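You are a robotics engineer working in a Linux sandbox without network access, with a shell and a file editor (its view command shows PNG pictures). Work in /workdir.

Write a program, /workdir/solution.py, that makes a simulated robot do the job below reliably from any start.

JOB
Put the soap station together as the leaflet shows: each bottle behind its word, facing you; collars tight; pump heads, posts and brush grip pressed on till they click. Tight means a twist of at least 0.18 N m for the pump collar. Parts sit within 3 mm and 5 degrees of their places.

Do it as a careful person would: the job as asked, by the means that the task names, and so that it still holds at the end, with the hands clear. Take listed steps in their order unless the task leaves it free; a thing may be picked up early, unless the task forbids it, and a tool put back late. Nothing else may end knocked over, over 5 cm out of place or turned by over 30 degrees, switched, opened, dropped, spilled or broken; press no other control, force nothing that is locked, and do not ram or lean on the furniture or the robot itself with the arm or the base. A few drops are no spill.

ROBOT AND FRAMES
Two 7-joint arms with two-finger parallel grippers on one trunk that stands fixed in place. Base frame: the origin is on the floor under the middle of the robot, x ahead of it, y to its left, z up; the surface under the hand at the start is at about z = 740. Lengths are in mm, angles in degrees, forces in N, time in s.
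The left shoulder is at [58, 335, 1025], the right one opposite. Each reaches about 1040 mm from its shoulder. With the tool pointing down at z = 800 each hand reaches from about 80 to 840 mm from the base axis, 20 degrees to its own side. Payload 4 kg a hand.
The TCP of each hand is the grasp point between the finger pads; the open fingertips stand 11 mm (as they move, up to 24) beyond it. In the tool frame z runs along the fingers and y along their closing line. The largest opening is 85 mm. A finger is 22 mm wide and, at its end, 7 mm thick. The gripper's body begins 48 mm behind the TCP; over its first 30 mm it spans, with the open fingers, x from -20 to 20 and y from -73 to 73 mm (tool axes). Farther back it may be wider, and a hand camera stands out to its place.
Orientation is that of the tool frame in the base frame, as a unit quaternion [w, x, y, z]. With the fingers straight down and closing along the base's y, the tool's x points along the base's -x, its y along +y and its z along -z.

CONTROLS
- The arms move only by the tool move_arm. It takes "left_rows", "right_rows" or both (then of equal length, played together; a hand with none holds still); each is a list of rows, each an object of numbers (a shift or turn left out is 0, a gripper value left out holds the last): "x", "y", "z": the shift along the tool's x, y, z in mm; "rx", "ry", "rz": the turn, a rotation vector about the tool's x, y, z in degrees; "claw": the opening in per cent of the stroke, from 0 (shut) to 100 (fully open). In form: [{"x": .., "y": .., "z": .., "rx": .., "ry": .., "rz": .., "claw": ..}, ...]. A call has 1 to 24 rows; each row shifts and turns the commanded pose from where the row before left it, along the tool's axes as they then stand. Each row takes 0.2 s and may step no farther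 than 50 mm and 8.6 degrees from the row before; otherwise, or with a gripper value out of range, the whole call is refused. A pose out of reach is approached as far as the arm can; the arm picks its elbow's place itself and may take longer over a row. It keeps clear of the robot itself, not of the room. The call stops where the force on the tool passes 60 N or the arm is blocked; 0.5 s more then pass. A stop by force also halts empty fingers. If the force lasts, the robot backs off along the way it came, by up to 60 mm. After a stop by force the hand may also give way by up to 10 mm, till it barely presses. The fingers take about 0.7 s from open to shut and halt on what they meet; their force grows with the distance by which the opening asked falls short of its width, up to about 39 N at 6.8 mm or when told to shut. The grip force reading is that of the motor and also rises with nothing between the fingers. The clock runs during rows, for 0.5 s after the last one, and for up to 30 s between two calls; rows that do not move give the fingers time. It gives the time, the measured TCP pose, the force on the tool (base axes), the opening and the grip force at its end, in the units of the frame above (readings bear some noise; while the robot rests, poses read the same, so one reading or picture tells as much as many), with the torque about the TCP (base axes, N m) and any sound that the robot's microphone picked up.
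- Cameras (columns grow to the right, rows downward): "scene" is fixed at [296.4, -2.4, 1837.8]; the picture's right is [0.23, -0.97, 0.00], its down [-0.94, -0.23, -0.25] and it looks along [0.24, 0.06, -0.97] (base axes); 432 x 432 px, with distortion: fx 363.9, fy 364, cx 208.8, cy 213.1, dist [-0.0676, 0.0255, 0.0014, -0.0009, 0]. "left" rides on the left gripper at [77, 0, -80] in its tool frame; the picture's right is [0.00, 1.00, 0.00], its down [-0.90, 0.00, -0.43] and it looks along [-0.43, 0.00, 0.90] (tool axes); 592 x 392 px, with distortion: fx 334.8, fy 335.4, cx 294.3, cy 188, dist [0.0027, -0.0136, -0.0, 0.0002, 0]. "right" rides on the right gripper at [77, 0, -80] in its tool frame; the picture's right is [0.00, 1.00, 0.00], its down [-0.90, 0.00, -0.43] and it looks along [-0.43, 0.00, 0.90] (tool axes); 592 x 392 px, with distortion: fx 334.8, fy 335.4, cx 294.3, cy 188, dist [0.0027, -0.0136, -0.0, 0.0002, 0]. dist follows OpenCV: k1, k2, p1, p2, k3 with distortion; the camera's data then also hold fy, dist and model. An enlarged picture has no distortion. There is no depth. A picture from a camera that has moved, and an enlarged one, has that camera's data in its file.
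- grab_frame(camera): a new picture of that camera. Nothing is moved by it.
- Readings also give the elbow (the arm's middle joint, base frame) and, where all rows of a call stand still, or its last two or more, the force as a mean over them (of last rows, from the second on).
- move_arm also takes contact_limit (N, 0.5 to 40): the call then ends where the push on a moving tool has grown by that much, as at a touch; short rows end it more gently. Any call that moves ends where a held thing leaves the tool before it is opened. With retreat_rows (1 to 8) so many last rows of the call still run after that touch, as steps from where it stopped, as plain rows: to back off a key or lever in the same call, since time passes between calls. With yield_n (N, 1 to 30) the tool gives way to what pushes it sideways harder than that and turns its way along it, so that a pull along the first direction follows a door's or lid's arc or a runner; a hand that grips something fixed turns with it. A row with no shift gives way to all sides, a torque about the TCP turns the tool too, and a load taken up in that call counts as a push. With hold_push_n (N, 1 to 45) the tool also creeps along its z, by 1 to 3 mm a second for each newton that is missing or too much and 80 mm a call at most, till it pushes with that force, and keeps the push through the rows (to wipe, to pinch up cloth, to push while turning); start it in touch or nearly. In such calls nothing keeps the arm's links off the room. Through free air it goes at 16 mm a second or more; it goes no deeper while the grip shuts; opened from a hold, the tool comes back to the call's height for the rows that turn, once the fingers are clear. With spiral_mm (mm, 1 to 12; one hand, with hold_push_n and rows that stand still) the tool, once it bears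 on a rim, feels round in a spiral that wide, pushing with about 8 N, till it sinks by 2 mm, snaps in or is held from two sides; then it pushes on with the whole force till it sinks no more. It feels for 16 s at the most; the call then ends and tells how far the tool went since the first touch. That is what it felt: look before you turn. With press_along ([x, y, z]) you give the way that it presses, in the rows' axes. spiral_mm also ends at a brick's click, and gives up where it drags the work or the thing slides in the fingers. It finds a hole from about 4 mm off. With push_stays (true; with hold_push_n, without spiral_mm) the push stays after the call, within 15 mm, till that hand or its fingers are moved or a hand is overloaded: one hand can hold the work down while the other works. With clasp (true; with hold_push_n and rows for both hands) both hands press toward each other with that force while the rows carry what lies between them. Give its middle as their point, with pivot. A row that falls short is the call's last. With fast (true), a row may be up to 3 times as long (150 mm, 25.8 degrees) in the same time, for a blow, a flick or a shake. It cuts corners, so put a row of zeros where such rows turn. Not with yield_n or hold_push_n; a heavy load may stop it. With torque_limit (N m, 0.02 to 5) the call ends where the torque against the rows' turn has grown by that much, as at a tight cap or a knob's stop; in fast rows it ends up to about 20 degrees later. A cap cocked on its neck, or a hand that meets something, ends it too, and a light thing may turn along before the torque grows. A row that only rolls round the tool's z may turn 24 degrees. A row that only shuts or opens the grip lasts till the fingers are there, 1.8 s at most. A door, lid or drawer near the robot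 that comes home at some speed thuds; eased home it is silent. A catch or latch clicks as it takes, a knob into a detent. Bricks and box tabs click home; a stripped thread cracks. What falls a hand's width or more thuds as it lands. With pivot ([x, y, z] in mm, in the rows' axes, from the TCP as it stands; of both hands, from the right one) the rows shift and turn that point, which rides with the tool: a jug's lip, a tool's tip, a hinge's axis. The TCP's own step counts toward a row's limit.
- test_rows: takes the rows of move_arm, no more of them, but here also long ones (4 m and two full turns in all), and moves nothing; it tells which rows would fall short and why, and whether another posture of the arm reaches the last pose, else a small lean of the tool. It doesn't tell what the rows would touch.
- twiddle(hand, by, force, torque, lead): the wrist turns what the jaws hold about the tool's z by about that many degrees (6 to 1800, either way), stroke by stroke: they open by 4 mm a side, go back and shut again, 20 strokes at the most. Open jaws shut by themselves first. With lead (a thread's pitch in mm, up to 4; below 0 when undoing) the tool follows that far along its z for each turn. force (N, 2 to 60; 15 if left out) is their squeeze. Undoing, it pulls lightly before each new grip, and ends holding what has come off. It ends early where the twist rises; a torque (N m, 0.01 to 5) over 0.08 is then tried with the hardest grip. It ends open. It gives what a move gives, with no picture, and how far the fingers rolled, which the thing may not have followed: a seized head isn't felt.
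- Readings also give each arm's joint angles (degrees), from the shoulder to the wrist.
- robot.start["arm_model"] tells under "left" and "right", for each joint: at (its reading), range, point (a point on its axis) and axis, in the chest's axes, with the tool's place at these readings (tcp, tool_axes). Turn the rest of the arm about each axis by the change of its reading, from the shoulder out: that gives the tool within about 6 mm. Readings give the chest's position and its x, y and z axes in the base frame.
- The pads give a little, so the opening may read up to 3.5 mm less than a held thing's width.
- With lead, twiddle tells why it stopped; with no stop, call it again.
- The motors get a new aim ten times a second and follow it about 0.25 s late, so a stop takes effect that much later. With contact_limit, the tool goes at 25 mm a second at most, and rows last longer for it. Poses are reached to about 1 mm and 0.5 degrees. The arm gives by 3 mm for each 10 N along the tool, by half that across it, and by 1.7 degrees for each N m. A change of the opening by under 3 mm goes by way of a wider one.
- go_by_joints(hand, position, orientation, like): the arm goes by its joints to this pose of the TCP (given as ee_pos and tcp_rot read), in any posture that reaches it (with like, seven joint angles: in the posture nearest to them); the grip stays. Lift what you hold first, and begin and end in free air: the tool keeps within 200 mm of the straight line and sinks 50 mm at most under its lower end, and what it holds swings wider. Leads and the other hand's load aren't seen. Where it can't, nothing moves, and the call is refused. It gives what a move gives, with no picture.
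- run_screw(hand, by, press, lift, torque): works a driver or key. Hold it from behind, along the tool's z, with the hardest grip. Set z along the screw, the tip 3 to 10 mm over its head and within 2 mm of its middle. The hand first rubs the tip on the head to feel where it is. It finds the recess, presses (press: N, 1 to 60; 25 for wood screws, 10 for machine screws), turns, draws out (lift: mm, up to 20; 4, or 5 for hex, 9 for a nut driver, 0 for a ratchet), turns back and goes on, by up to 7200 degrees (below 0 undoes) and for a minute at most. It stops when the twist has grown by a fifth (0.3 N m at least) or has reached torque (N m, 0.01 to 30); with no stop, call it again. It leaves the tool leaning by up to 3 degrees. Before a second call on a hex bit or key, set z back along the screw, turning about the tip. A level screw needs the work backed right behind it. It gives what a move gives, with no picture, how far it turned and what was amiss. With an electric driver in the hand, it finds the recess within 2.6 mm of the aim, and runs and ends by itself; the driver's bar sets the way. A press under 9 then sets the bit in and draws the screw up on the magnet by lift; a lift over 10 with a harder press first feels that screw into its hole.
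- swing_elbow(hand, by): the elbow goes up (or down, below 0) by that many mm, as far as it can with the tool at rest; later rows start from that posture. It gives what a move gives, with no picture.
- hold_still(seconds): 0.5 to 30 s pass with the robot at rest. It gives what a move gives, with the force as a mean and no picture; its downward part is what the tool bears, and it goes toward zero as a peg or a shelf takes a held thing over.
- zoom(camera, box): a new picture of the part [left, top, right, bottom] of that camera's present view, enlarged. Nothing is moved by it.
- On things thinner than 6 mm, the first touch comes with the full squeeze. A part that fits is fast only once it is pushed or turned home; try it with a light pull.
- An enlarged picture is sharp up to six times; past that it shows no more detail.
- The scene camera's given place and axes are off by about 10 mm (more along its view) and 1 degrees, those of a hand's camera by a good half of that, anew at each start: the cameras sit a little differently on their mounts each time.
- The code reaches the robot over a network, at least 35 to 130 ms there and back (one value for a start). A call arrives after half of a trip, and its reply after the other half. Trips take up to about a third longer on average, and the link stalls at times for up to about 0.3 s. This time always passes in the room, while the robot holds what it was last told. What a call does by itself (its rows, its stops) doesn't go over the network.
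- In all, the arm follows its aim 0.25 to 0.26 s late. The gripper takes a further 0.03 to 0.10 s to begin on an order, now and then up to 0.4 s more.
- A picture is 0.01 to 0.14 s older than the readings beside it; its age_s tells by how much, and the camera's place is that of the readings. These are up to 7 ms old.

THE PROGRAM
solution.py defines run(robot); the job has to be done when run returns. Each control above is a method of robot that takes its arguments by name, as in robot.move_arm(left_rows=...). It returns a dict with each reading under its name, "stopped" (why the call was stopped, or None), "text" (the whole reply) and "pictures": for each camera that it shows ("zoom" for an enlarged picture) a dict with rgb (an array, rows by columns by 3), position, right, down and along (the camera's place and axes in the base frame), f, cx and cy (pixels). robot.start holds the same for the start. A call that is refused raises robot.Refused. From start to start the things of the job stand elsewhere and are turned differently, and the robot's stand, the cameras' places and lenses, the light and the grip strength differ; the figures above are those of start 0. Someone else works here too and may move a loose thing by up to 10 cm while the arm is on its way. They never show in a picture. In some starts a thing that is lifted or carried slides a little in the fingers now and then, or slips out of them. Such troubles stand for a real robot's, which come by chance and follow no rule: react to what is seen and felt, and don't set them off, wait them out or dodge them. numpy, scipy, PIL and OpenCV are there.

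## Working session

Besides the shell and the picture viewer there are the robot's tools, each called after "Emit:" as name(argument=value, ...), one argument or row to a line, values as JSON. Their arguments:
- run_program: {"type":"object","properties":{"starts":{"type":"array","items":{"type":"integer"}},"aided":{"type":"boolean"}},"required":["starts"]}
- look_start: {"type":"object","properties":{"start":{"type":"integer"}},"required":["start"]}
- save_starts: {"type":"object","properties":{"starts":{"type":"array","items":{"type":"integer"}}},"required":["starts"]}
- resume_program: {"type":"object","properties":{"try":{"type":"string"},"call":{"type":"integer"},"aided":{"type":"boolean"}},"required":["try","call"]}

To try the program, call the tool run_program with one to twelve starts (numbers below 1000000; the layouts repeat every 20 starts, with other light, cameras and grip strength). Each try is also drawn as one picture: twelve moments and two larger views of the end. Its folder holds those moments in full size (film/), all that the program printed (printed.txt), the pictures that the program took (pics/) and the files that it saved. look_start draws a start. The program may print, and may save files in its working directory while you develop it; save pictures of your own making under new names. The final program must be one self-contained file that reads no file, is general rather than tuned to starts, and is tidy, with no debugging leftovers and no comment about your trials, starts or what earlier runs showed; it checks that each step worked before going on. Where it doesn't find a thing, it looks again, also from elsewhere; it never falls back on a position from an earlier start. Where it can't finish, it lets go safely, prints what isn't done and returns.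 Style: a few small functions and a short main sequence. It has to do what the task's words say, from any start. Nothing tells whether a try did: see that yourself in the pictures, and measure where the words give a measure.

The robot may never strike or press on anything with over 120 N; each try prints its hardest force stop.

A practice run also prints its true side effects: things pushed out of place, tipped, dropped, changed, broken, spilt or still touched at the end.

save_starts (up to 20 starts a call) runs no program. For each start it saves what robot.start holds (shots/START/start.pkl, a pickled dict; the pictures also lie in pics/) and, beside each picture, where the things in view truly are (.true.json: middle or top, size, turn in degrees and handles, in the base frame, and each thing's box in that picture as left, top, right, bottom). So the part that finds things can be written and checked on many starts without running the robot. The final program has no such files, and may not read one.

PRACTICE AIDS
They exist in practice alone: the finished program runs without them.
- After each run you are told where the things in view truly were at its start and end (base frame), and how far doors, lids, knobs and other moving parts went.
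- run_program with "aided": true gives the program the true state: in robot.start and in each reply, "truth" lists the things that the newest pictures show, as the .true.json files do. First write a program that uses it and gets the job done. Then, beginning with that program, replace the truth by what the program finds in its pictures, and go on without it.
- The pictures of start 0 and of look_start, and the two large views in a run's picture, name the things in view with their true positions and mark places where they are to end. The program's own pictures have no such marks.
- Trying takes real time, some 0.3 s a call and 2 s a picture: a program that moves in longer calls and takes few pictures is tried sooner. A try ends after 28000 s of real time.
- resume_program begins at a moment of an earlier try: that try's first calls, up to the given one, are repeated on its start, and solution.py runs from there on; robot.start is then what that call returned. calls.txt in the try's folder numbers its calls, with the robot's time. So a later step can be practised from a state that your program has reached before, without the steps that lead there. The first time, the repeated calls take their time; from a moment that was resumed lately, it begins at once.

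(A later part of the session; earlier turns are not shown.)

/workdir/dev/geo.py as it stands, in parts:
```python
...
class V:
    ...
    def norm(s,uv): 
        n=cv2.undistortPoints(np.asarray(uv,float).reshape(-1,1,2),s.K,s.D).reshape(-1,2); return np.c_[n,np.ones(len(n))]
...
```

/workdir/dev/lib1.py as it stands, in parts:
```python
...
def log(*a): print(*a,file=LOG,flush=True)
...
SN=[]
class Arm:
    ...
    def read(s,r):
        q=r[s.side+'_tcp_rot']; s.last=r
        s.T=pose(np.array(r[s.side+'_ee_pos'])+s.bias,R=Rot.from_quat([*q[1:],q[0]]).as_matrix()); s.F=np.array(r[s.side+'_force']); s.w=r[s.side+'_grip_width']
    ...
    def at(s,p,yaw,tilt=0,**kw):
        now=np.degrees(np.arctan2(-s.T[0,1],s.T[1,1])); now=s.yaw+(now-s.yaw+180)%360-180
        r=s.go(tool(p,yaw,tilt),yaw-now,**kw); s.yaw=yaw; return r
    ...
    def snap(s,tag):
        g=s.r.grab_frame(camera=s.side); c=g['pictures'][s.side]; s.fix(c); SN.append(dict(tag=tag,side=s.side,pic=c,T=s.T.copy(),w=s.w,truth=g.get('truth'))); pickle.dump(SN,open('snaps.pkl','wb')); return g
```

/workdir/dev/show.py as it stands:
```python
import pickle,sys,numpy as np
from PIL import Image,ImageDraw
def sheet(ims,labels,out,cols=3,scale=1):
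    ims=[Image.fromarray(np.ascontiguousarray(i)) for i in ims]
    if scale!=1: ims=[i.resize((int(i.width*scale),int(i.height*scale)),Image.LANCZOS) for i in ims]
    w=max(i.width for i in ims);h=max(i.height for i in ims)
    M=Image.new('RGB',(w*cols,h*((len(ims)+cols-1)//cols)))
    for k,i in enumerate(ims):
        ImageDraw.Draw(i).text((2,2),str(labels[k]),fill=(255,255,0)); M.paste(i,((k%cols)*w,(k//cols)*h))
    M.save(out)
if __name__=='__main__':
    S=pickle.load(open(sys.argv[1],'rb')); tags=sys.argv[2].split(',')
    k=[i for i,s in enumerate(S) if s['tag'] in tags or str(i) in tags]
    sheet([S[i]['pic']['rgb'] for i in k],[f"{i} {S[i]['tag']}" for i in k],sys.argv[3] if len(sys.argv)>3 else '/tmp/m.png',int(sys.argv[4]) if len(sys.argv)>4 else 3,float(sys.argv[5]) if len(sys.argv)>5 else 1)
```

```bash
cd /workdir; d=$(ls -d runs/* | tail -1); cat $d/log.txt | sed 's/the force on the tool changed by as much as was asked; the commanded pose now lies on the row.s line, as far along as the tool got/TOUCH/' | cut -c1-420
```

```text
   settle [-0.3 -0.4  0.2] [-0.2 -0.4  0. ]
   settle [-0.2 -0.4  0. ] [-0.1  0.7 -0.1]
   settle [-0.1  0.7 -0.1] [-0.2  0.4 -0.3]
10 grate at [ 509.1 -423.7  771.8] F [0.8 0.  0.2] T [-0.03, 0.01, -0.01] w 42.0 0.1 
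11 shut [ 509.  -423.4  772.1] F [-0.3 -0.4  0.2] T [0.01, 0.01, 0.05] w 24.0 39.0 
14 lifted [ 510.8 -421.2  960.7] F [ 0.5  0.5 -0.2] T [-0.01, 0.02, -0.03] w 24.0 38.7 
   settle [ 1.2  1.6 -0.2] [-0.3 -0.5  0.3]
   settle [-0.3 -0.5  0.3] [-0.3 -0.4 -0.2]
   settle [-0.3 -0.4 -0.2] [0.9 0.6 0.3]
23 above [608.6  44.5 813.6] F [-1.2 -0.2 -0.7] T [-0.01, -0.05, -0.02] w 24.0 38.8 
  expect [609.5  45.1 785.9]
25 touch [610.9  45.7 785. ] F [-0.2 -0.1  1.2] T [0.02, 0.05, -0.02] w 24.0 39.0 ["stopped in row 5 (right hand): TOUCH"]
26 open [610.4  45.7 784.9] F [-0.4 -0.4 -0.3] T [0.0, 0.02, -0.02] w 39.7 0.0 
   truth [('soap station base', [623.0, 30.0, 764.0], -90.0, 0), ('sponge grate', [611.0, 45.0, 766.0], -90.0, 0)]
   settle [0.3 0.2 0.9] [-0.3  0.8 -0.5]
   settle [-0.3  0.8 -0.5] [-0.4 -0.7  0.3]
   settle [-0.4 -0.7  0.3] [ 0.8  0.1 -0.1]
36 div at [ 600.5 -189.2  814. ] F [-0.6  0.8  0.3] T [0.0, -0.03, -0.01] w 21.3 0.0 
38 shut [ 600.4 -189.3  813.9] F [-0.3 -1.1 -0.3] T [0.01, -0.01, -0.01] w 6.1 37.7 
41 lifted [ 601.1 -186.   958.4] F [ 0.  -0.1  0.2] T [0.01, -0.01, 0.01] w 6.1 37.2 
   settle [-1.2 -0.3  0.3] [-0.5 -0.1 -0.7]
   settle [-0.5 -0.1 -0.7] [0.2 0.2 0.9]
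   settle [0.2 0.2 0.9] [-0.   0.6 -0.7]
49 above [609.5  88.4 844.2] F [-0.9  1.  -1.4] T [0.0, -0.03, 0.01] w 6.1 37.5 
  expect [609.5  89.  815.5]
51 touch [609.4  89.9 813.7] F [0.6 1.9 1.1] T [0.11, 0.09, -0.07] w 6.1 37.0 ["stopped in row 5 (right hand): TOUCH"]
52 open [609.5  89.3 813.9] F [ 0.4 -0.4 -0.2] T [0.04, 0.05, 0.0] w 20.1 0.0 
   truth [('soap station base', [623.0, 30.0, 764.0], -90.0, 0), ('sponge divider', [610.0, 90.0, 783.0], -90.0, 0), ('sponge grate', [611.0, 45.0, 766.0], -90.0, 0)]
   settle [-1.4  1.9  0.6] [-0.   0.  -0.9]
66 brush at [406.4  51.8 776.8] F [-0.6  0.9  0. ] T [0.02, 0.0, 0.0] w 66.6 0.1 
68 shut [406.6  51.7 777.2] F [ 1.   0.  -0.2] T [-0.03, -0.02, 0.01] w 0.0 31.7 
71 lifted [406.7  50.9 960.2] F [-0.7  0.1 -1. ] T [0.0, 0.0, 0.0] w 0.0 31.7 
   settle [ 0.4 -0.1 -1.1] [-0.1  0.4 -0.2]
   settle [-0.1  0.4 -0.2] [ 0.1  0.4 -0. ]
   settle [ 0.1  0.4 -0. ] [-0.2 -0.5 -0. ]
78 above [609.7 134.7 804.9] F [-0.4  0.  -0.3] T [0.03, 0.0, -0.03] w 0.0 31.7 
  expect [609.5 134.2 790.9]
79 touch [608.6 134.9 786.3] F [-1.   0.1  0.5] T [-0.03, 0.02, -0.02] w 0.0 31.3 
81 open [609.  134.5 786.7] F [ 0.6 -0.1  0.3] T [-0.01, 0.01, 0.03] w 59.7 0.1 
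   truth [('soap station base', [623.0, 30.0, 764.0], -90.0, 0), ('sponge divider', [610.0, 90.0, 783.0], -90.0, 0), ('sponge grate', [611.0, 45.0, 766.0], -90.0, 0)]
   settle [0.9 0.1 0.5] [-0.5  0.2 -0.3]
   settle [-0.5  0.2 -0.3] [-0.6 -0.1 -0.4]
   settle [-0.6 -0.1 -0.4] [0.5 0.7 1. ]
93 grip at [732.5  63.6 771.6] F [ 0.3 -0.1 -0.4] T [0.0, -0.01, 0.03] w 51.8 0.0 
94 shut [732.3  63.4 773.1] F [-0.1 -0.1  0.8] T [-0.01, 0.0, -0.02] w 35.1 38.7 
96 lifted [730.7  63.3 899.1] F [ 0.2 -0.3  1.4] T [0.01, -0.01, 0.01] w 35.1 39.6 
   settle [ 0.5  0.4 -0.2] [-0.7 -0.8 -0.2]
   settle [-0.7 -0.8 -0.2] [ 0.2  0.7 -0. ]
   settle [ 0.2  0.7 -0. ] [ 0.5 -0.5  0.4]
102 above [605.3 134.7 836.1] F [-0.3  0.6 -0.6] T [-0.02, -0.04, 0.02] w 35.1 38.1 
  expect [605.8 134.2 818.5]
104 touch [605.8 134.  813.7] F [ 0.3  0.3 -0.8] T [0.03, 0.02, 0.04] w 35.1 38.5 
106 push [607.3 131.2 794.4] F [-7.3  2.7 25. ] T [-1.11, 0.28, -0.29] w 35.1 39.3 
108 open [608.5 133.6 794.9] F [0.1 3.7 1.9] T [-0.17, 0.04, -0.04] w 49.8 0.0 
110 SHORT [606.7 127.6 943.3] F [ 0.1 -0.1 -0.2] T [0.0, 0.01, 0.04] w 49.8 0.0 
   truth [('soap station base', [623.0, 30.0, 764.0], -90.0, 0), ('sponge divider', [611.0, 90.0, 783.0], -90.0, 0), ('sponge grate', [611.0, 45.0, 766.0], -90.0, 0), ('brush grip', [611.0, 130.0, 768.0], 125.0, 0)]
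   settle [-0.1 -0.5  0.3] [ 0.1  0.5 -0.1]
   settle [ 0.1  0.5 -0.1] [ 0.   0.6 -0.3]
   settle [ 0.   0.6 -0.3] [-1.  -0.7  0.8]
123 white at [574.  333.9 859.1] F [ 0.3 -0.6  0.3] T [0.0, 0.0, -0.02] w 39.6 0.0 
124 shut [574.1 333.8 859.3] F [ 0.9 -0.2  0.7] T [-0.04, 0.0, 0.0] w 25.8 38.8 
126 lifted [573.1 334.2 991.1] F [-0.7 -0.6 -1.5] T [0.04, -0.01, -0.04] w 25.8 38.3 
132 above [609.6 -22.9 899.4] F [-0.6 -0.2 -2.4] T [-0.02, 0.01, 0.01] w 25.8 38.7 
  expect [609.5 -23.1 873.1]
134 touch [609.8 -22.7 871.6] F [-1.6  0.   0.9] T [-0.03, -0.01, -0.03] w 25.8 38.8 
136 open [610.3 -22.8 870.2] F [0.2 1.  1.1] T [-0.02, -0.04, 0.01] w 40.0 0.0 
   truth [('soap station base', [623.0, 30.0, 764.0], -90.0, 0), ('white soap bottle', [610.0, -22.0, 807.0], -90.0, 0), ('sponge divider', [611.0, 90.0, 783.0], -90.0, 0), ('sponge grate', [611.0, 45.0, 766.0], -90.0, 0), ('brush grip', [611.0, 130.0, 768.0], 125.0, 0)]
   settle [-0.5  0.9 -0.4] [-0.1 -0.   0.3]
151 teal at [461.8 223.3 859.3] F [0.2 0.  0.5] T [-0.01, -0.02, -0.04] w 40.0 0.2 
152 shut [461.8 223.4 860.5] F [-0.1 -0.7  3.9] T [0.0, -0.04, -0.01] w 25.2 39.1 
154 lifted [462.4 223.8 989.5] F [ 0.1  0.  -1. ] T [0.03, 0.01, 0.0] w 25.2 38.7 
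   settle [-0.7 -0.9  1. ] [ 0.5  0.5 -0. ]
   settle [ 0.5  0.5 -0. ] [ 0.  -0.2 -0.4]
170 above [605.4 -89.  900.9] F [-1.   0.2 -1.6] T [0.0, -0.02, 0.0] w 25.2 38.9 
  expect [605.5 -89.2 872.5]
172 touch [605.5 -89.4 872.9] F [ 0.  -0.2  1.1] T [0.01, 0.07, 0.02] w 25.2 39.5 ["stopped in row 5 (left hand): TOUCH"]
173 open [606.1 -89.4 872.7] F [-0.1  0.   0.2] T [0.03, 0.01, 0.01] w 40.4 0.0 
   truth [('soap station base', [623.0, 30.0, 764.0], -90.0, 0), ('white soap bottle', [610.0, -22.0, 807.0], -90.0, 0), ('teal soap bottle', [611.0, -88.0, 807.0], -90.0, 0), ('sponge divider', [611.0, 90.0, 783.0], -90.0, 0), ('sponge grate', [611.0, 45.0, 766.0], -90.0, 0), ('brush grip', [611.0, 130.0, 768.0], 125.0, 0)]
   settle [-0.2  0.4  1.6] [ 0.2 -1.  -0.4]
   settle [ 0.2 -1.  -0.4] [-0.2  1.2  0.4]
   settle [-0.2  1.2  0.4] [ 0.3 -0.4 -0.6]
183 insert at [675.8 324.6 862.5] F [-0.4 -0.6  0. ] T [-0.01, -0.02, 0.01] w 30.4 0.0 
184 shut [675.9 324.4 864.4] F [ 0.1 -0.5  2.5] T [-0.01, -0.03, 0.0] w 13.8 38.4 
187 lifted [675.4 323.6 988.4] F [ 0.1  0.1 -0.5] T [0.0, -0.02, -0.02] w 13.8 38.6 
   settle [-0.6  0.6  0.5] [ 1.   0.  -1.1]
   settle [ 1.   0.  -1.1] [-0.6 -0.2  0.8]
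   settle [-0.6 -0.2  0.8] [-0.6  0.2 -0.1]
194 above [606.  -23.3 983. ] F [ 0.4  0.3 -0.5] T [0.05, 0.01, 0.0] w 13.8 38.6 
  expect [605.4 -23.1 890.9]
199 touch [605.1 -23.5 891. ] F [-0.8  1.4  0.9] T [0.0, 0.01, -0.03] w 13.8 39.0 ["stopped in row 15 (left hand): TOUCH"]
200 open [605.1 -23.4 890.7] F [-0.2  0.2  0.4] T [0.0, 0.02, -0.03] w 30.4 0.0 
   truth [('soap station base', [623.0, 30.0, 764.0], -90.0, 0), ('white soap bottle', [610.0, -22.0, 807.0], -90.0, 0), ('pump insert', [609.0, -23.0, 836.0], 96.0, 0), ('teal soap bottle', [611.0, -88.0, 807.0], -90.0, 0), ('sponge divider', [611.0, 90.0, 783.0], -90.0, 0), ('sponge grate', [611.0, 45.0, 766.0], -90.0, 0), ('brush grip', [611.0, 130.0, 768.0], 125.0, 0)]
   settle [-0.5 -1.3  1.7] [ 0.5 -0.4  0.2]
   settle [ 0.5 -0.4  0.2] [ 0.1 -0.3 -0.6]
209 collar at [573.5 223.4 764.8] F [0.2 0.3 0. ] T [0.01, -0.01, 0.02] w 49.1 0.0 
210 shut [573.4 223.5 764.7] F [-0.6 -0.1  0.5] T [-0.02, -0.03, 0.01] w 34.2 39.1 
213 lifted [574.2 222.5 961.5] F [-0.3  0.3 -0.4] T [0.02, -0.01, 0.0] w 34.2 38.8 
   settle [ 0.2 -0.5 -0.3] [0.3 0.2 0.5]
   settle [0.3 0.2 0.5] [0.5 0.1 0.1]
   settle [0.5 0.1 0.1] [-0.5  0.1 -0.1]
219 above [610.  -23.2 930. ] F [ 0.6  0.1 -0.8] T [0.02, 0.02, -0.01] w 34.2 38.5 
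  expect [609.5 -23.1 875.8]
222 touch [610.1 -22.3 879.4] F [0.9 0.3 0. ] T [-0.01, -0.01, 0.01] w 34.2 38.6 ["stopped in row 9 (left hand): TOUCH"]
290 twiddle [610.5 -22.9 875. ] F [-0.6  0.3 -0.4] T [-0.01, -0.02, 0.01] w 51.5 0.2 ['fingers rolled: 731.0', 'strokes: 6', 'stopped: the twist at the wrist rose to the torque asked for']
291 open [610.5 -22.8 875.1] F [-1.3  0.3  0.5] T [0.01, 0.0, 0.0] w 49.9 0.1 
   truth [('soap station base', [623.0, 30.0, 764.0], -90.0, 0), ('white soap bottle', [610.0, -22.0, 807.0], -90.0, 0), ('pump insert', [610.0, -23.0, 836.0], 97.0, 0), ('teal soap bottle', [611.0, -88.0, 807.0], -90.0, 0), ('sponge divider', [611.0, 90.0, 783.0], -90.0, 0), ('sponge grate', [611.0, 45.0, 766.0], -90.0, 0), ('pump collar', [610.0, -22.0, 858.0], 154.0, 0), ('brush grip', [611.0, 130.0, 768.0], 125.0
   settle [0.7 1.2 0.9] [ 0.1 -0.1 -0.7]
301 head at [425.9 361.1 766.3] F [-0.7  0.1  0.5] T [0.02, 0.03, 0.02] w 41.1 0.1 
302 shut [426.  361.1 766.3] F [0.3 0.2 0.6] T [0.02, -0.03, 0.0] w 24.6 39.1 
305 lifted [424.6 361.2 960.8] F [ 0.7 -0.3 -0.6] T [0.0, 0.02, -0.01] w 24.6 38.7 
   settle [1.3 0.5 0.5] [-0.2  0.4 -0.1]
   settle [-0.2  0.4 -0.1] [-0.1  0.4 -0.4]
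   settle [-0.1  0.4 -0.4] [ 0.1 -0.7 -0.1]
313 above [609.4 -22.4 930.6] F [0.3 0.2 0.8] T [-0.02, -0.03, 0.01] w 24.6 39.1 
  expect [609.5 -23.1 909.5]
314 touch [609.  -22.6 920.5] F [-0.9 -0.7 -0.2] T [-0.02, -0.03, 0.02] w 24.6 38.6 ["stopped in row 3 (left hand): TOUCH"]
318 spiral [608.5 -23.  910.1] F [-1.  -0.2  1.4] T [-0.02, 0.01, -0.01] w 24.6 38.6 ['the left tool went since the first touch: [-0.2, -0.1, -6.2]', 'heard: snap', 'stopped in row 2 (left hand): it sank and bears again, or is held from two sides; the commanded pose is now the measured one']
320 open [609.3 -23.  910.7] F [ 0.9 -0.1  0.1] T [-0.05, 0.0, -0.05] w 39.7 0.0 
   truth [('soap station base', [623.0, 30.0, 764.0], -90.0, 0), ('white soap bottle', [611.0, -22.0, 807.0], -90.0, 0), ('pump insert', [611.0, -22.0, 836.0], 97.0, 0), ('teal soap bottle', [611.0, -88.0, 807.0], -90.0, 0), ('sponge divider', [611.0, 90.0, 783.0], -90.0, 0), ('sponge grate', [611.0, 45.0, 766.0], -90.0, 0), ('pump collar', [611.0, -22.0, 858.0], 154.0, 0), ('pump head', [625.0, -22.0, 894.0], 91.0, 
335 post at [ 591.9 -247.   839.6] F [0.4 0.6 0.1] T [0.02, 0.0, 0.01] w 30.9 0.1 
336 shut [ 591.9 -247.2  839.7] F [ 0.4 -0.9  0.2] T [-0.04, 0.01, -0.03] w 14.8 38.4 
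338 lifted [ 591.  -246.9  999. ] F [ 0.3  0.7 -0.7] T [-0.02, -0.02, 0.01] w 14.8 38.3 
   settle [ 1.1 -0.5  0.9] [-1.   0.3 -0.6]
   settle [-1.   0.3 -0.6] [ 0.5  0.2 -0.1]
   settle [ 0.5  0.2 -0.1] [-0.1 -0.4  0.5]
346 above [669.1  27.5 881.9] F [-0.5 -0.6  0. ] T [0.0, 0.03, 0.0] w 14.8 37.9 
  expect [669.   27.1 862.5]
348 touch [669.2  27.8 862. ] F [ 0.2  1.7 -0.1] T [0.02, 0.0, 0.01] w 14.8 39.1 ['heard: snap', "stopped in row 4 (right hand): TOUCH"]
351 push [669.1  28.  861.8] F [-7.8 -3.2 25.2] T [-0.25, 0.16, -0.04] w 14.8 38.8 
353 open [669.6  28.4 861.7] F [ 0.3  0.8 -0.2] T [-0.04, 0.02, -0.01] w 30.5 0.0 
355 SHORT [671.6  27.6 978. ] F [-0.2 -0.5  0.2] T [0.0, 0.02, 0.02] w 30.5 0.0 
   truth [('soap station base', [623.0, 30.0, 764.0], -90.0, 0), ('white soap bottle', [611.0, -21.0, 807.0], -91.0, 0), ('pump insert', [610.0, -22.0, 836.0], 96.0, 0), ('teal soap bottle', [611.0, -88.0, 807.0], -90.0, 0), ('sponge divider', [611.0, 90.0, 783.0], -90.0, 0), ('sponge grate', [611.0, 45.0, 766.0], -90.0, 0), ('rail post', [675.0, 28.0, 833.0], 86.0, 0), ('pump collar', [611.0, -21.0, 858.0], 153.0, 0
   settle [-0.1  0.4  0.8] [-0.1  0.5 -0.5]
   settle [-0.1  0.5 -0.5] [ 0.1 -0.9 -0.3]
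   settle [ 0.1 -0.9 -0.3] [-0.3  0.3  0.6]
364 post at [ 584.7 -300.7  839. ] F [ 0.1  0.3 -0.2] T [0.0, -0.04, -0.01] w 30.5 0.1 
366 shut [ 584.6 -300.9  839.7] F [ 0.2 -0.1  0.6] T [0.0, -0.01, -0.01] w 15.0 39.1 
369 lifted [ 585.1 -300.   999.9] F [-0.6  0.   0. ] T [0.0, -0.03, -0.01] w 15.0 38.3 
375 above [666.7 167.1 881.7] F [-0.7 -0.1  0.2] T [0.01, 0.01, -0.01] w 15.0 38.3 
  expect [666.5 167.1 861.3]
377 touch [665.9 168.3 861. ] F [ 0.6  0.5 -0.5] T [-0.05, -0.07, 0.03] w 15.0 38.9 ['heard: snap', "stopped in row 4 (right hand): TOUCH"]
380 push [666.1 168.4 860.7] F [-10.6  -5.9  24.8] T [-0.3, 0.01, -0.08] w 15.0 38.9 
382 open [666.1 168.2 860. ] F [-0.4 -0.5 -0.7] T [0.01, 0.0, 0.0] w 30.7 0.1 
383 SHORT [668.5 169.2 977.1] F [-0.3  0.   0.8] T [-0.01, -0.01, -0.03] w 30.7 0.3 
   truth [('soap station base', [623.0, 30.0, 764.0], -90.0, 0), ('white soap bottle', [611.0, -21.0, 807.0], -91.0, 0), ('pump insert', [610.0, -22.0, 836.0], 96.0, 0), ('teal soap bottle', [611.0, -88.0, 807.0], -90.0, 0), ('sponge divider', [611.0, 91.0, 783.0], -90.0, 0), ('sponge grate', [611.0, 45.0, 766.0], -90.0, 0), ('rail post', [675.0, 28.0, 833.0], 86.0, 0), ('pump collar', [611.0, -21.0, 858.0], 153.0, 0
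```

```bash
cd /workdir
python3 - <<'E'
import sys,pickle; sys.path.insert(0,'dev')
from show import sheet
S=pickle.load(open('runs/008_start0/snaps.pkl','rb'))
k=[3,9,12,13,21,27,33,39,45,51,57,63]
sheet([S[i]['pic']['rgb'] for i in k],[f"{i} {S[i]['tag']}" for i in k],'/tmp/m.png',3)
E
```

```text
(no output)
```

View /tmp/m.png

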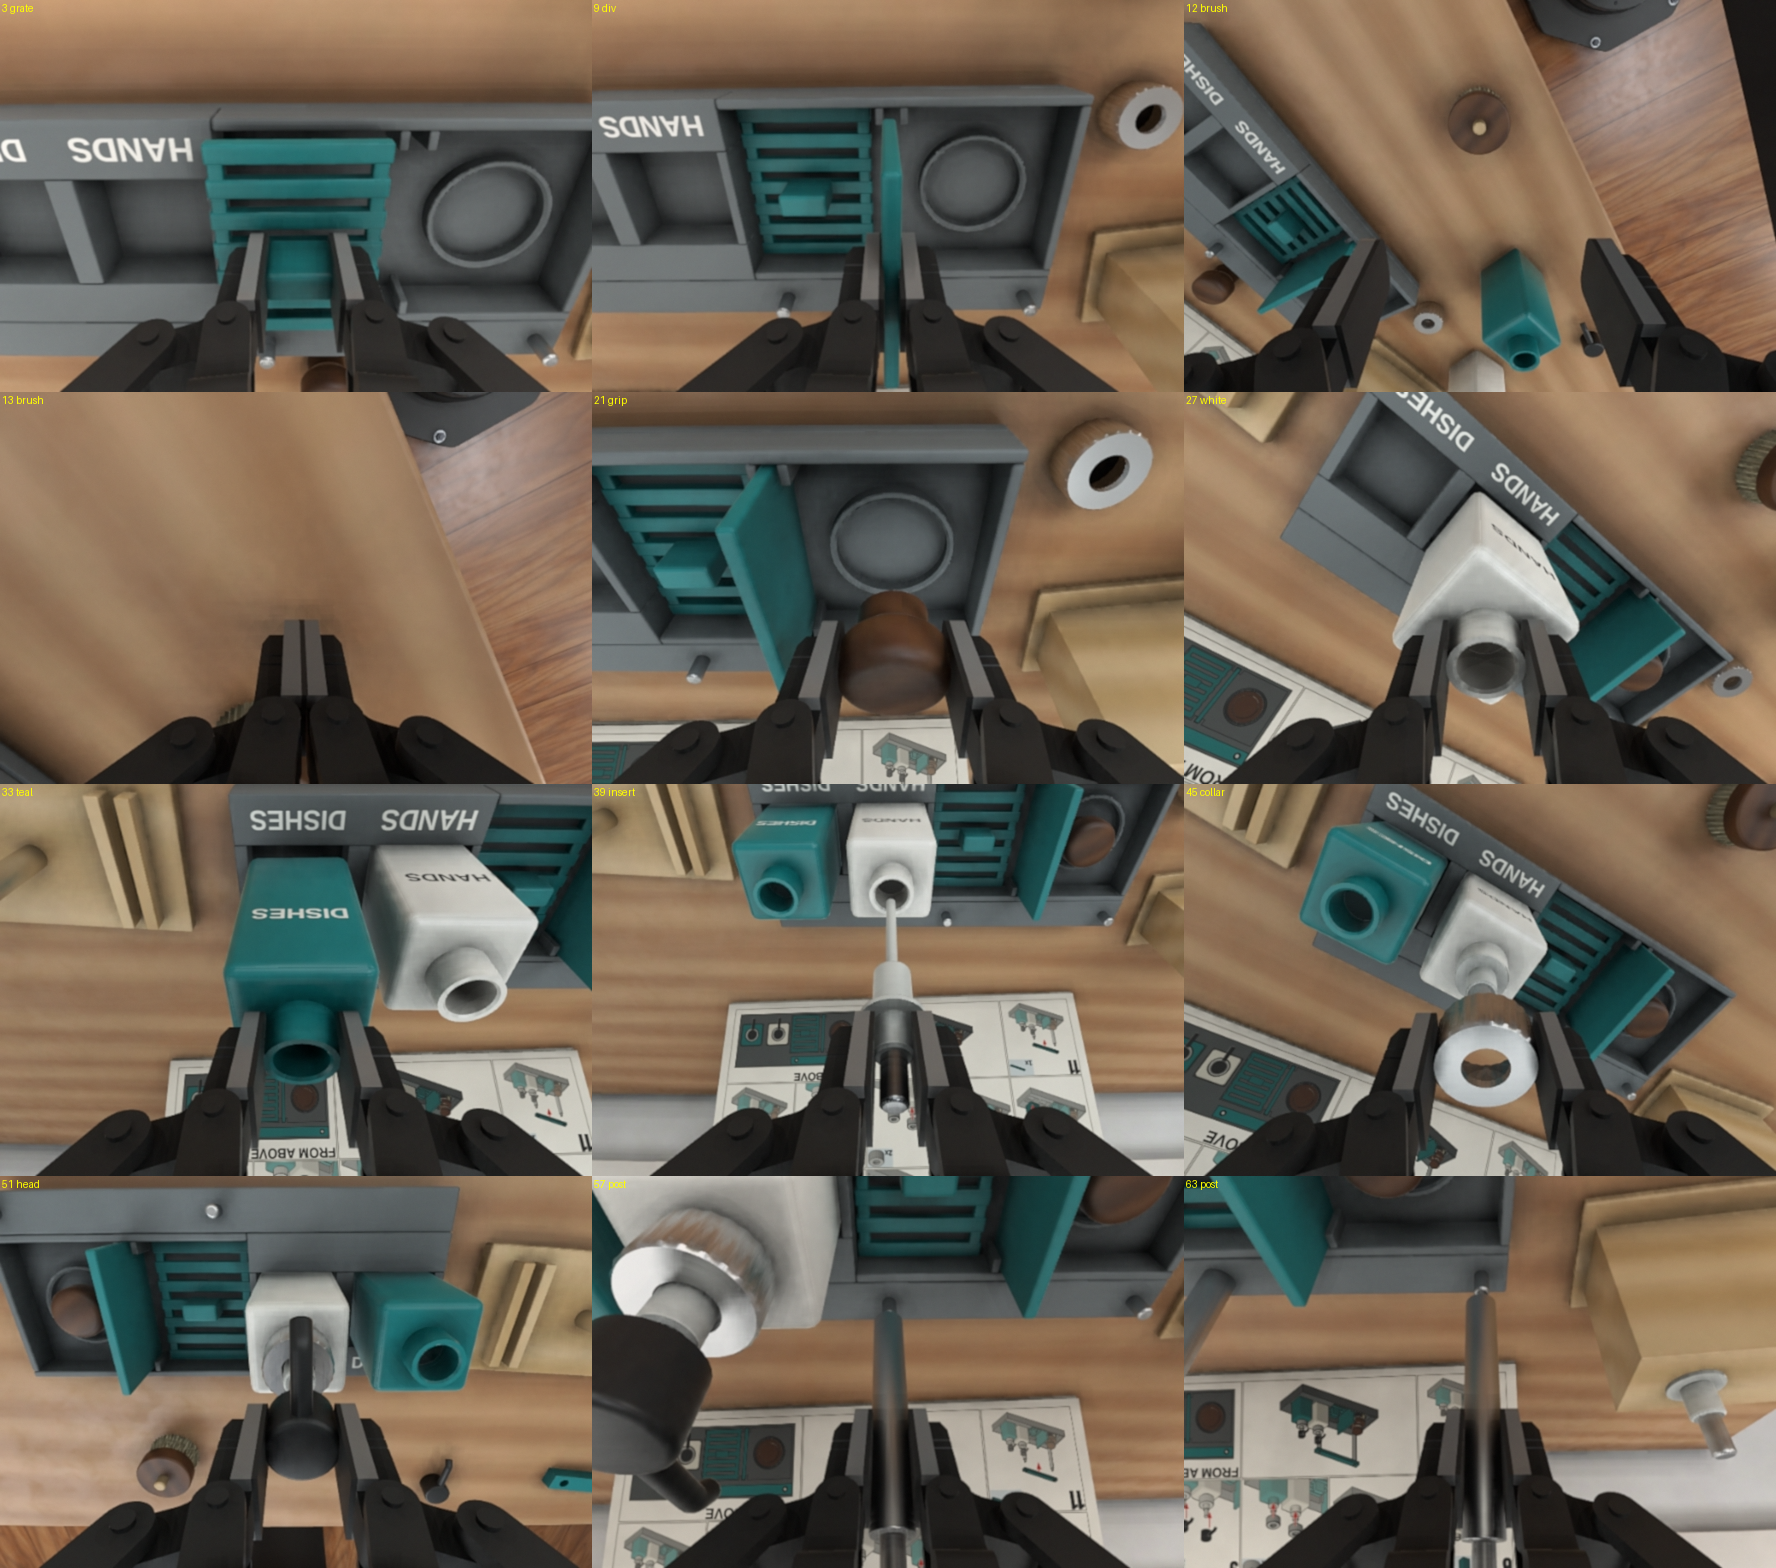

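```bash
cd /workdir; cat > dev/e6.py <<'E'
def run(robot):
    L=Arm(robot,'left'); R=Arm(robot,'right')
    def both(pl,pr):
        n=int(np.ceil(max(np.linalg.norm(pl-L.T[:3,3]),np.linalg.norm(pr-R.T[:3,3]))/48))
        rows={A.side+'_rows':[dict(zip('xyz',map(float,A.T[:3,:3].T@(p-A.T[:3,3])/n)))]*n for A,p in((L,pl),(R,pr))}
        r=robot.move_arm(**rows); L.read(r);R.read(r)
        log(L.T[:3,3]-pl,R.T[:3,3]-pr,r['stopped'])
    truth=None
    for x,yl,yr in[(600,130,-430),(450,130,-430),(280,130,-430),(280,430,-130),(450,430,-130),(600,430,-130)]:
        both(np.array([x,yl,1040.]),np.array([x,yr,1040.])); L.snap('survey'); R.snap('survey')
    b=[t for s in SN for t in s['truth'] if 'base' in t['name']][0]['centre']
    for A,O,sg in((R,L,-1),(L,R,1)):
        if A is L: O.at([400,-430,1040],-90)
        for yaw,d in((0,60),(90,60),(180,60)):
            p=np.array([b[0]-d*np.cos(np.radians(yaw)),b[1]-sg*d*np.sin(np.radians(yaw)),950]); sh=np.array([58,sg*335,950]); r=np.linalg.norm(p-sh)
            if r>660: p=sh+(p-sh)*660/r
            A.at(p,sg*yaw); A.snap('cal')
E
cat dev/lib1.py dev/e6.py > solution.py
```

```text
(no output)
```

Emit:
run_program(
  starts=[20,22,23,29,34,39],
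  aided=true,
)

```text
start 20: the program ran to its end; ended at 40 s after 32 calls; force stops 0; side effects: none; picture: runs/009_start20/film.png
truly, at the start (base frame, mm): soap station base middle [623.0, 30.0, 764.0], turned -90.0 degrees; white soap bottle middle [574.0, 335.0, 795.0], turned 15.0 degrees; pump insert middle [679.0, 325.0, 810.0], turned 97.0 degrees; teal soap bottle middle [463.0, 220.0, 795.0], turned -170.0 degrees; pump insert middle [687.0, 265.0, 810.0], turned 97.0 degrees; sponge divider middle [601.0, -188.0, 783.0], turned -94.0 degrees; sponge grate middle [510.0, -423.0, 754.0], turned -113.0 degrees; brush head middle [408.0, 51.0, 762.0], turned 24.0 degrees; cloth rail middle [413.0, -363.0, 746.0], turned 82.0 degrees; pump collar middle [639.0, 431.0, 749.0], turned -13.0 degrees; pump head middle [429.0, -166.0, 749.0], turned 79.0 degrees; rail post middle [597.0, -248.0, 811.0], turned 86.0 degrees; pump collar middle [573.0, 224.0, 749.0], turned 167.0 degrees; pump head middle [425.0, 346.0, 749.0], turned -5.0 degrees; rail post middle [593.0, -301.0, 811.0], turned 86.0 degrees; brush grip middle [735.0, 64.0, 756.0], turned 121.0 degrees
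truly, at the end (base frame, mm): soap station base middle [623.0, 30.0, 764.0], turned -90.0 degrees; white soap bottle middle [574.0, 335.0, 795.0], turned 15.0 degrees; teal soap bottle middle [463.0, 220.0, 795.0], turned -170.0 degrees; pump insert middle [687.0, 265.0, 810.0], turned 97.0 degrees; sponge divider middle [601.0, -188.0, 783.0], turned -94.0 degrees; sponge grate middle [510.0, -423.0, 754.0], turned -113.0 degrees; brush head middle [408.0, 51.0, 762.0], turned 24.0 degrees; cloth rail middle [413.0, -363.0, 746.0], turned 82.0 degrees; pump collar middle [639.0, 431.0, 749.0], turned -13.0 degrees; pump head middle [429.0, -166.0, 749.0], turned 79.0 degrees; rail post middle [597.0, -248.0, 811.0], turned 86.0 degrees; pump collar middle [573.0, 224.0, 749.0], turned 167.0 degrees; pump head middle [425.0, 346.0, 749.0], turned -5.0 degrees; rail post middle [593.0, -301.0, 811.0], turned 86.0 degrees; brush grip middle [735.0, 64.0, 756.0], turned 121.0 degrees; pump holder middle [683.0, 295.0, 788.0], turned -83.0 degrees

start 22: the program ran to its end; ended at 31 s after 33 calls; force stops 0; side effects: none; picture: runs/009_start22/film.png
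truly, at the start (base frame, mm): soap station base middle [523.0, -19.0, 764.0], turned -90.0 degrees; white soap bottle middle [512.0, 372.0, 795.0], turned -108.0 degrees; pump insert middle [616.0, 309.0, 810.0], turned 125.0 degrees; teal soap bottle middle [336.0, 176.0, 795.0], turned -35.0 degrees; pump insert middle [651.0, 260.0, 810.0], turned 125.0 degrees; sponge divider middle [502.0, -244.0, 783.0], turned -106.0 degrees; sponge grate middle [474.0, -460.0, 754.0], turned 106.0 degrees; brush head middle [372.0, -262.0, 762.0], turned 97.0 degrees; cloth rail middle [371.0, -20.0, 746.0], turned -60.0 degrees; pump collar middle [278.0, -26.0, 749.0], turned -6.0 degrees; pump head middle [417.0, 170.0, 749.0], turned -6.0 degrees; rail post middle [486.0, -302.0, 811.0], turned 74.0 degrees; pump collar middle [288.0, -170.0, 749.0], turned 148.0 degrees; pump head middle [334.0, 101.0, 749.0], turned -68.0 degrees; rail post middle [471.0, -353.0, 811.0], turned 74.0 degrees; brush grip middle [330.0, -386.0, 756.0], turned -69.0 degrees
truly, at the end (base frame, mm): soap station base middle [523.0, -19.0, 764.0], turned -90.0 degrees; white soap bottle middle [512.0, 372.0, 795.0], turned -108.0 degrees; teal soap bottle middle [336.0, 176.0, 795.0], turned -35.0 degrees; sponge divider middle [502.0, -244.0, 783.0], turned -106.0 degrees; sponge grate middle [474.0, -460.0, 754.0], turned 106.0 degrees; brush head middle [372.0, -262.0, 762.0], turned 97.0 degrees; cloth rail middle [371.0, -20.0, 746.0], turned -60.0 degrees; pump collar middle [278.0, -26.0, 749.0], turned -6.0 degrees; pump head middle [417.0, 170.0, 749.0], turned -6.0 degrees; rail post middle [486.0, -302.0, 811.0], turned 74.0 degrees; pump head middle [334.0, 101.0, 749.0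], turned -68.0 degrees; rail post middle [471.0, -353.0, 811.0], turned 74.0 degrees; brush grip middle [330.0, -386.0, 756.0], turned -69.0 degrees; post holder middle [487.0, -297.0, 753.0], turned -106.0 degrees; soap station leaflet middle [762.0, -61.0, 873.0], turned -85.0 degrees; pump holder middle [633.0, 285.0, 788.0], turned -55.0 degrees

start 23: the program ran to its end; ended at 37 s after 32 calls; force stops 0; side effects: none; picture: runs/009_start23/film.png
truly, at the start (base frame, mm): soap station base middle [549.0, 114.0, 764.0], turned 79.0 degrees; white soap bottle middle [441.0, 507.0, 795.0], turned -60.0 degrees; pump insert middle [646.0, 444.0, 810.0], turned 88.0 degrees; teal soap bottle middle [523.0, 335.0, 795.0], turned -93.0 degrees; pump insert middle [644.0, 384.0, 810.0], turned 88.0 degrees; sponge divider middle [519.0, -108.0, 783.0], turned -92.0 degrees; sponge grate middle [391.0, -362.0, 754.0], turned 156.0 degrees; brush head middle [404.0, 57.0, 762.0], turned -113.0 degrees; cloth rail middle [355.0, -183.0, 746.0], turned -107.0 degrees; pump collar middle [551.0, 414.0, 749.0], turned 73.0 degrees; pump head middle [376.0, 465.0, 749.0], turned -2.0 degrees; rail post middle [517.0, -168.0, 811.0], turned 88.0 degrees; pump collar middle [381.0, -17.0, 749.0], turned 129.0 degrees; pump head middle [339.0, 366.0, 749.0], turned 160.0 degrees; rail post middle [515.0, -221.0, 811.0], turned 88.0 degrees; brush grip middle [388.0, 177.0, 756.0], turned -166.0 degrees
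truly, at the end (base frame, mm): soap station base middle [549.0, 114.0, 764.0], turned 79.0 degrees; white soap bottle middle [441.0, 507.0, 795.0], turned -60.0 degrees; pump insert middle [646.0, 444.0, 810.0], turned 88.0 degrees; teal soap bottle middle [523.0, 335.0, 795.0], turned -93.0 degrees; pump insert middle [644.0, 384.0, 810.0], turned 88.0 degrees; sponge divider middle [519.0, -108.0, 783.0], turned -92.0 degrees; sponge grate middle [391.0, -362.0, 754.0], turned 156.0 degrees; brush head middle [404.0, 57.0, 762.0], turned -113.0 degrees; cloth rail middle [355.0, -183.0, 746.0], turned -107.0 degrees; pump collar middle [551.0, 414.0, 749.0], turned 73.0 degrees; pump head middle [376.0, 465.0, 749.0], turned -2.0 degrees; rail post middle [517.0, -168.0, 811.0], turned 88.0 degrees; pump collar middle [381.0, -17.0, 749.0], turned 129.0 degrees; pump head middle [339.0, 366.0, 749.0], turned 160.0 degrees; rail post middle [515.0, -221.0, 811.0], turned 88.0 degrees; brush grip middle [388.0, 177.0, 756.0], turned -166.0 degrees

start 29: the program ran to its end; ended at 31 s after 33 calls; force stops 0; side effects: none; picture: runs/009_start29/film.png
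truly, at the start (base frame, mm): soap station base middle [475.0, -22.0, 764.0], turned 178.0 degrees; white soap bottle middle [323.0, 366.0, 795.0], turned -178.0 degrees; pump insert middle [610.0, 189.0, 810.0], turned 89.0 degrees; teal soap bottle middle [498.0, 115.0, 795.0], turned 41.0 degrees; pump insert middle [609.0, 129.0, 810.0], turned 89.0 degrees; sponge divider middle [521.0, -319.0, 783.0], turned -100.0 degrees; sponge grate middle [367.0, -437.0, 754.0], turned 121.0 degrees; brush head middle [505.0, -152.0, 762.0], turned 120.0 degrees; cloth rail middle [297.0, -286.0, 746.0], turned -74.0 degrees; pump collar middle [418.0, 261.0, 749.0], turned -74.0 degrees; pump head middle [297.0, 156.0, 749.0], turned -133.0 degrees; rail post middle [510.0, -378.0, 811.0], turned 80.0 degrees; pump collar middle [286.0, -54.0, 749.0], turned 4.0 degrees; pump head middle [388.0, -155.0, 749.0], turned -163.0 degrees; rail post middle [501.0, -430.0, 811.0], turned 80.0 degrees; brush grip middle [393.0, -263.0, 756.0], turned 154.0 degrees
truly, at the end (base frame, mm): soap station base middle [475.0, -22.0, 764.0], turned 178.0 degrees; pump insert middle [610.0, 189.0, 810.0], turned 89.0 degrees; teal soap bottle middle [498.0, 115.0, 795.0], turned 41.0 degrees; pump insert middle [609.0, 129.0, 810.0], turned 89.0 degrees; sponge divider middle [521.0, -319.0, 783.0], turned -100.0 degrees; sponge grate middle [367.0, -437.0, 754.0], turned 121.0 degrees; brush head middle [505.0, -152.0, 762.0], turned 120.0 degrees; cloth rail middle [297.0, -286.0, 746.0], turned -74.0 degrees; pump collar middle [418.0, 261.0, 749.0], turned -74.0 degrees; pump head middle [297.0, 156.0, 749.0], turned -133.0 degrees; rail post middle [510.0, -378.0, 811.0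], turned 80.0 degrees; pump collar middle [286.0, -54.0, 749.0], turned 4.0 degrees; pump head middle [388.0, -155.0, 749.0], turned -163.0 degrees; rail post middle [501.0, -430.0, 811.0], turned 80.0 degrees; brush grip middle [393.0, -263.0, 756.0], turned 154.0 degrees; pump holder middle [609.0, 159.0, 788.0], turned -91.0 degrees

start 34: the program ran to its end; ended at 43 s after 31 calls; force stops 0; side effects: none; picture: runs/009_start34/film.png
truly, at the start (base frame, mm): soap station base middle [535.0, 113.0, 764.0], turned -89.0 degrees; white soap bottle middle [270.0, 498.0, 795.0], turned -104.0 degrees; pump insert middle [491.0, 435.0, 810.0], turned 116.0 degrees; teal soap bottle middle [254.0, 409.0, 795.0], turned 146.0 degrees; pump insert middle [518.0, 381.0, 810.0], turned 116.0 degrees; sponge divider middle [519.0, -102.0, 783.0], turned -93.0 degrees; sponge grate middle [512.0, -349.0, 754.0], turned 104.0 degrees; brush head middle [348.0, -108.0, 762.0], turned 9.0 degrees; cloth rail middle [278.0, -152.0, 746.0], turned 85.0 degrees; pump collar middle [419.0, 134.0, 749.0], turned 157.0 degrees; pump head middle [399.0, 335.0, 749.0], turned 21.0 degrees; rail post middle [516.0, -162.0, 811.0], turned 87.0 degrees; pump collar middle [292.0, 85.0, 749.0], turned -84.0 degrees; pump head middle [352.0, 192.0, 749.0], turned 168.0 degrees; rail post middle [513.0, -215.0, 811.0], turned 87.0 degrees; brush grip middle [344.0, -207.0, 756.0], turned -83.0 degrees
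truly, at the end (base frame, mm): soap station base middle [535.0, 113.0, 764.0], turned -89.0 degrees; white soap bottle middle [270.0, 498.0, 795.0], turned -104.0 degrees; pump insert middle [491.0, 435.0, 810.0], turned 116.0 degrees; teal soap bottle middle [254.0, 409.0, 795.0], turned 146.0 degrees; pump insert middle [518.0, 381.0, 810.0], turned 116.0 degrees; sponge divider middle [519.0, -102.0, 783.0], turned -93.0 degrees; sponge grate middle [512.0, -349.0, 754.0], turned 104.0 degrees; brush head middle [348.0, -108.0, 762.0], turned 9.0 degrees; cloth rail middle [278.0, -152.0, 746.0], turned 85.0 degrees; pump collar middle [419.0, 134.0, 749.0], turned 157.0 degrees; pump head middle [399.0, 335.0, 749.0], turned 21.0 degrees; rail post middle [516.0, -162.0, 811.0], turned 87.0 degrees; pump collar middle [292.0, 85.0, 749.0], turned -84.0 degrees; pump head middle [352.0, 192.0, 749.0], turned 168.0 degrees; rail post middle [513.0, -215.0, 811.0], turned 87.0 degrees; brush grip middle [344.0, -207.0, 756.0], turned -83.0 degrees

start 39: the program ran to its end; ended at 41 s after 31 calls; force stops 0; side effects: none; picture: runs/009_start39/film.png
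truly, at the start (base frame, mm): soap station base middle [723.0, 35.0, 764.0], turned 90.0 degrees; white soap bottle middle [718.0, 430.0, 795.0], turned -86.0 degrees; pump insert middle [742.0, 308.0, 810.0], turned 89.0 degrees; teal soap bottle middle [513.0, 166.0, 795.0], turned 69.0 degrees; pump insert middle [741.0, 248.0, 810.0], turned 89.0 degrees; sponge divider middle [716.0, -192.0, 783.0], turned -70.0 degrees; sponge grate middle [501.0, -107.0, 754.0], turned -170.0 degrees; brush head middle [573.0, -223.0, 762.0], turned 169.0 degrees; cloth rail middle [410.0, -183.0, 746.0], turned 90.0 degrees; pump collar middle [603.0, 269.0, 749.0], turned 161.0 degrees; pump head middle [596.0, 339.0, 749.0], turned -61.0 degrees; rail post middle [737.0, -249.0, 811.0], turned 110.0 degrees; pump collar middle [595.0, 132.0, 749.0], turned 152.0 degrees; pump head middle [512.0, 26.0, 749.0], turned -41.0 degrees; rail post middle [755.0, -298.0, 811.0], turned 110.0 degrees; brush grip middle [512.0, -347.0, 756.0], turned -157.0 degrees
truly, at the end (base frame, mm): soap station base middle [723.0, 35.0, 764.0], turned 90.0 degrees; white soap bottle middle [718.0, 430.0, 795.0], turned -86.0 degrees; teal soap bottle middle [513.0, 166.0, 795.0], turned 69.0 degrees; pump insert middle [741.0, 248.0, 810.0], turned 89.0 degrees; sponge divider middle [716.0, -192.0, 783.0], turned -70.0 degrees; sponge grate middle [501.0, -107.0, 754.0], turned -170.0 degrees; brush head middle [573.0, -223.0, 762.0], turned 169.0 degrees; cloth rail middle [410.0, -183.0, 746.0], turned 90.0 degrees; pump collar middle [603.0, 269.0, 749.0], turned 161.0 degrees; pump head middle [596.0, 339.0, 749.0], turned -61.0 degrees; rail post middle [737.0, -249.0, 811.0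], turned 110.0 degrees; pump collar middle [595.0, 132.0, 749.0], turned 152.0 degrees; pump head middle [512.0, 26.0, 749.0], turned -41.0 degrees; rail post middle [755.0, -298.0, 811.0], turned 110.0 degrees; brush grip middle [512.0, -347.0, 756.0], turned -157.0 degrees; pump holder middle [741.0, 278.0, 788.0], turned -91.0 degrees
```

```bash
cd /workdir; ls runs; cat runs/*start39/log.txt; python3 dev/show.py runs/*start29/snaps.pkl survey,cal /tmp/m.png 4 0.75
```

```text
002_start0
003_start4
004_start0
005_start0
006_start0
007_start4
008_start0
009_start20
009_start22
009_start23
009_start29
009_start34
009_start39
[-0.2 -0.7  0.4] [0.3 0.9 0.6] None
[ 2.3 -0.4 -0.5] [ 2.2 -0.9  0.8] None
[-1.8  0.3  2.4] [-2.1  1.5 -1.3] None
[ 0.8  1.3 -1.8] [-1.8 -0.6  5.1] None
[-1.4  0.3 -1.4] [-0.3 -1.1 -1.1] None
[ 1.1 -0.7 -0.4] [ 1.7  0.3 -1.7] None
```

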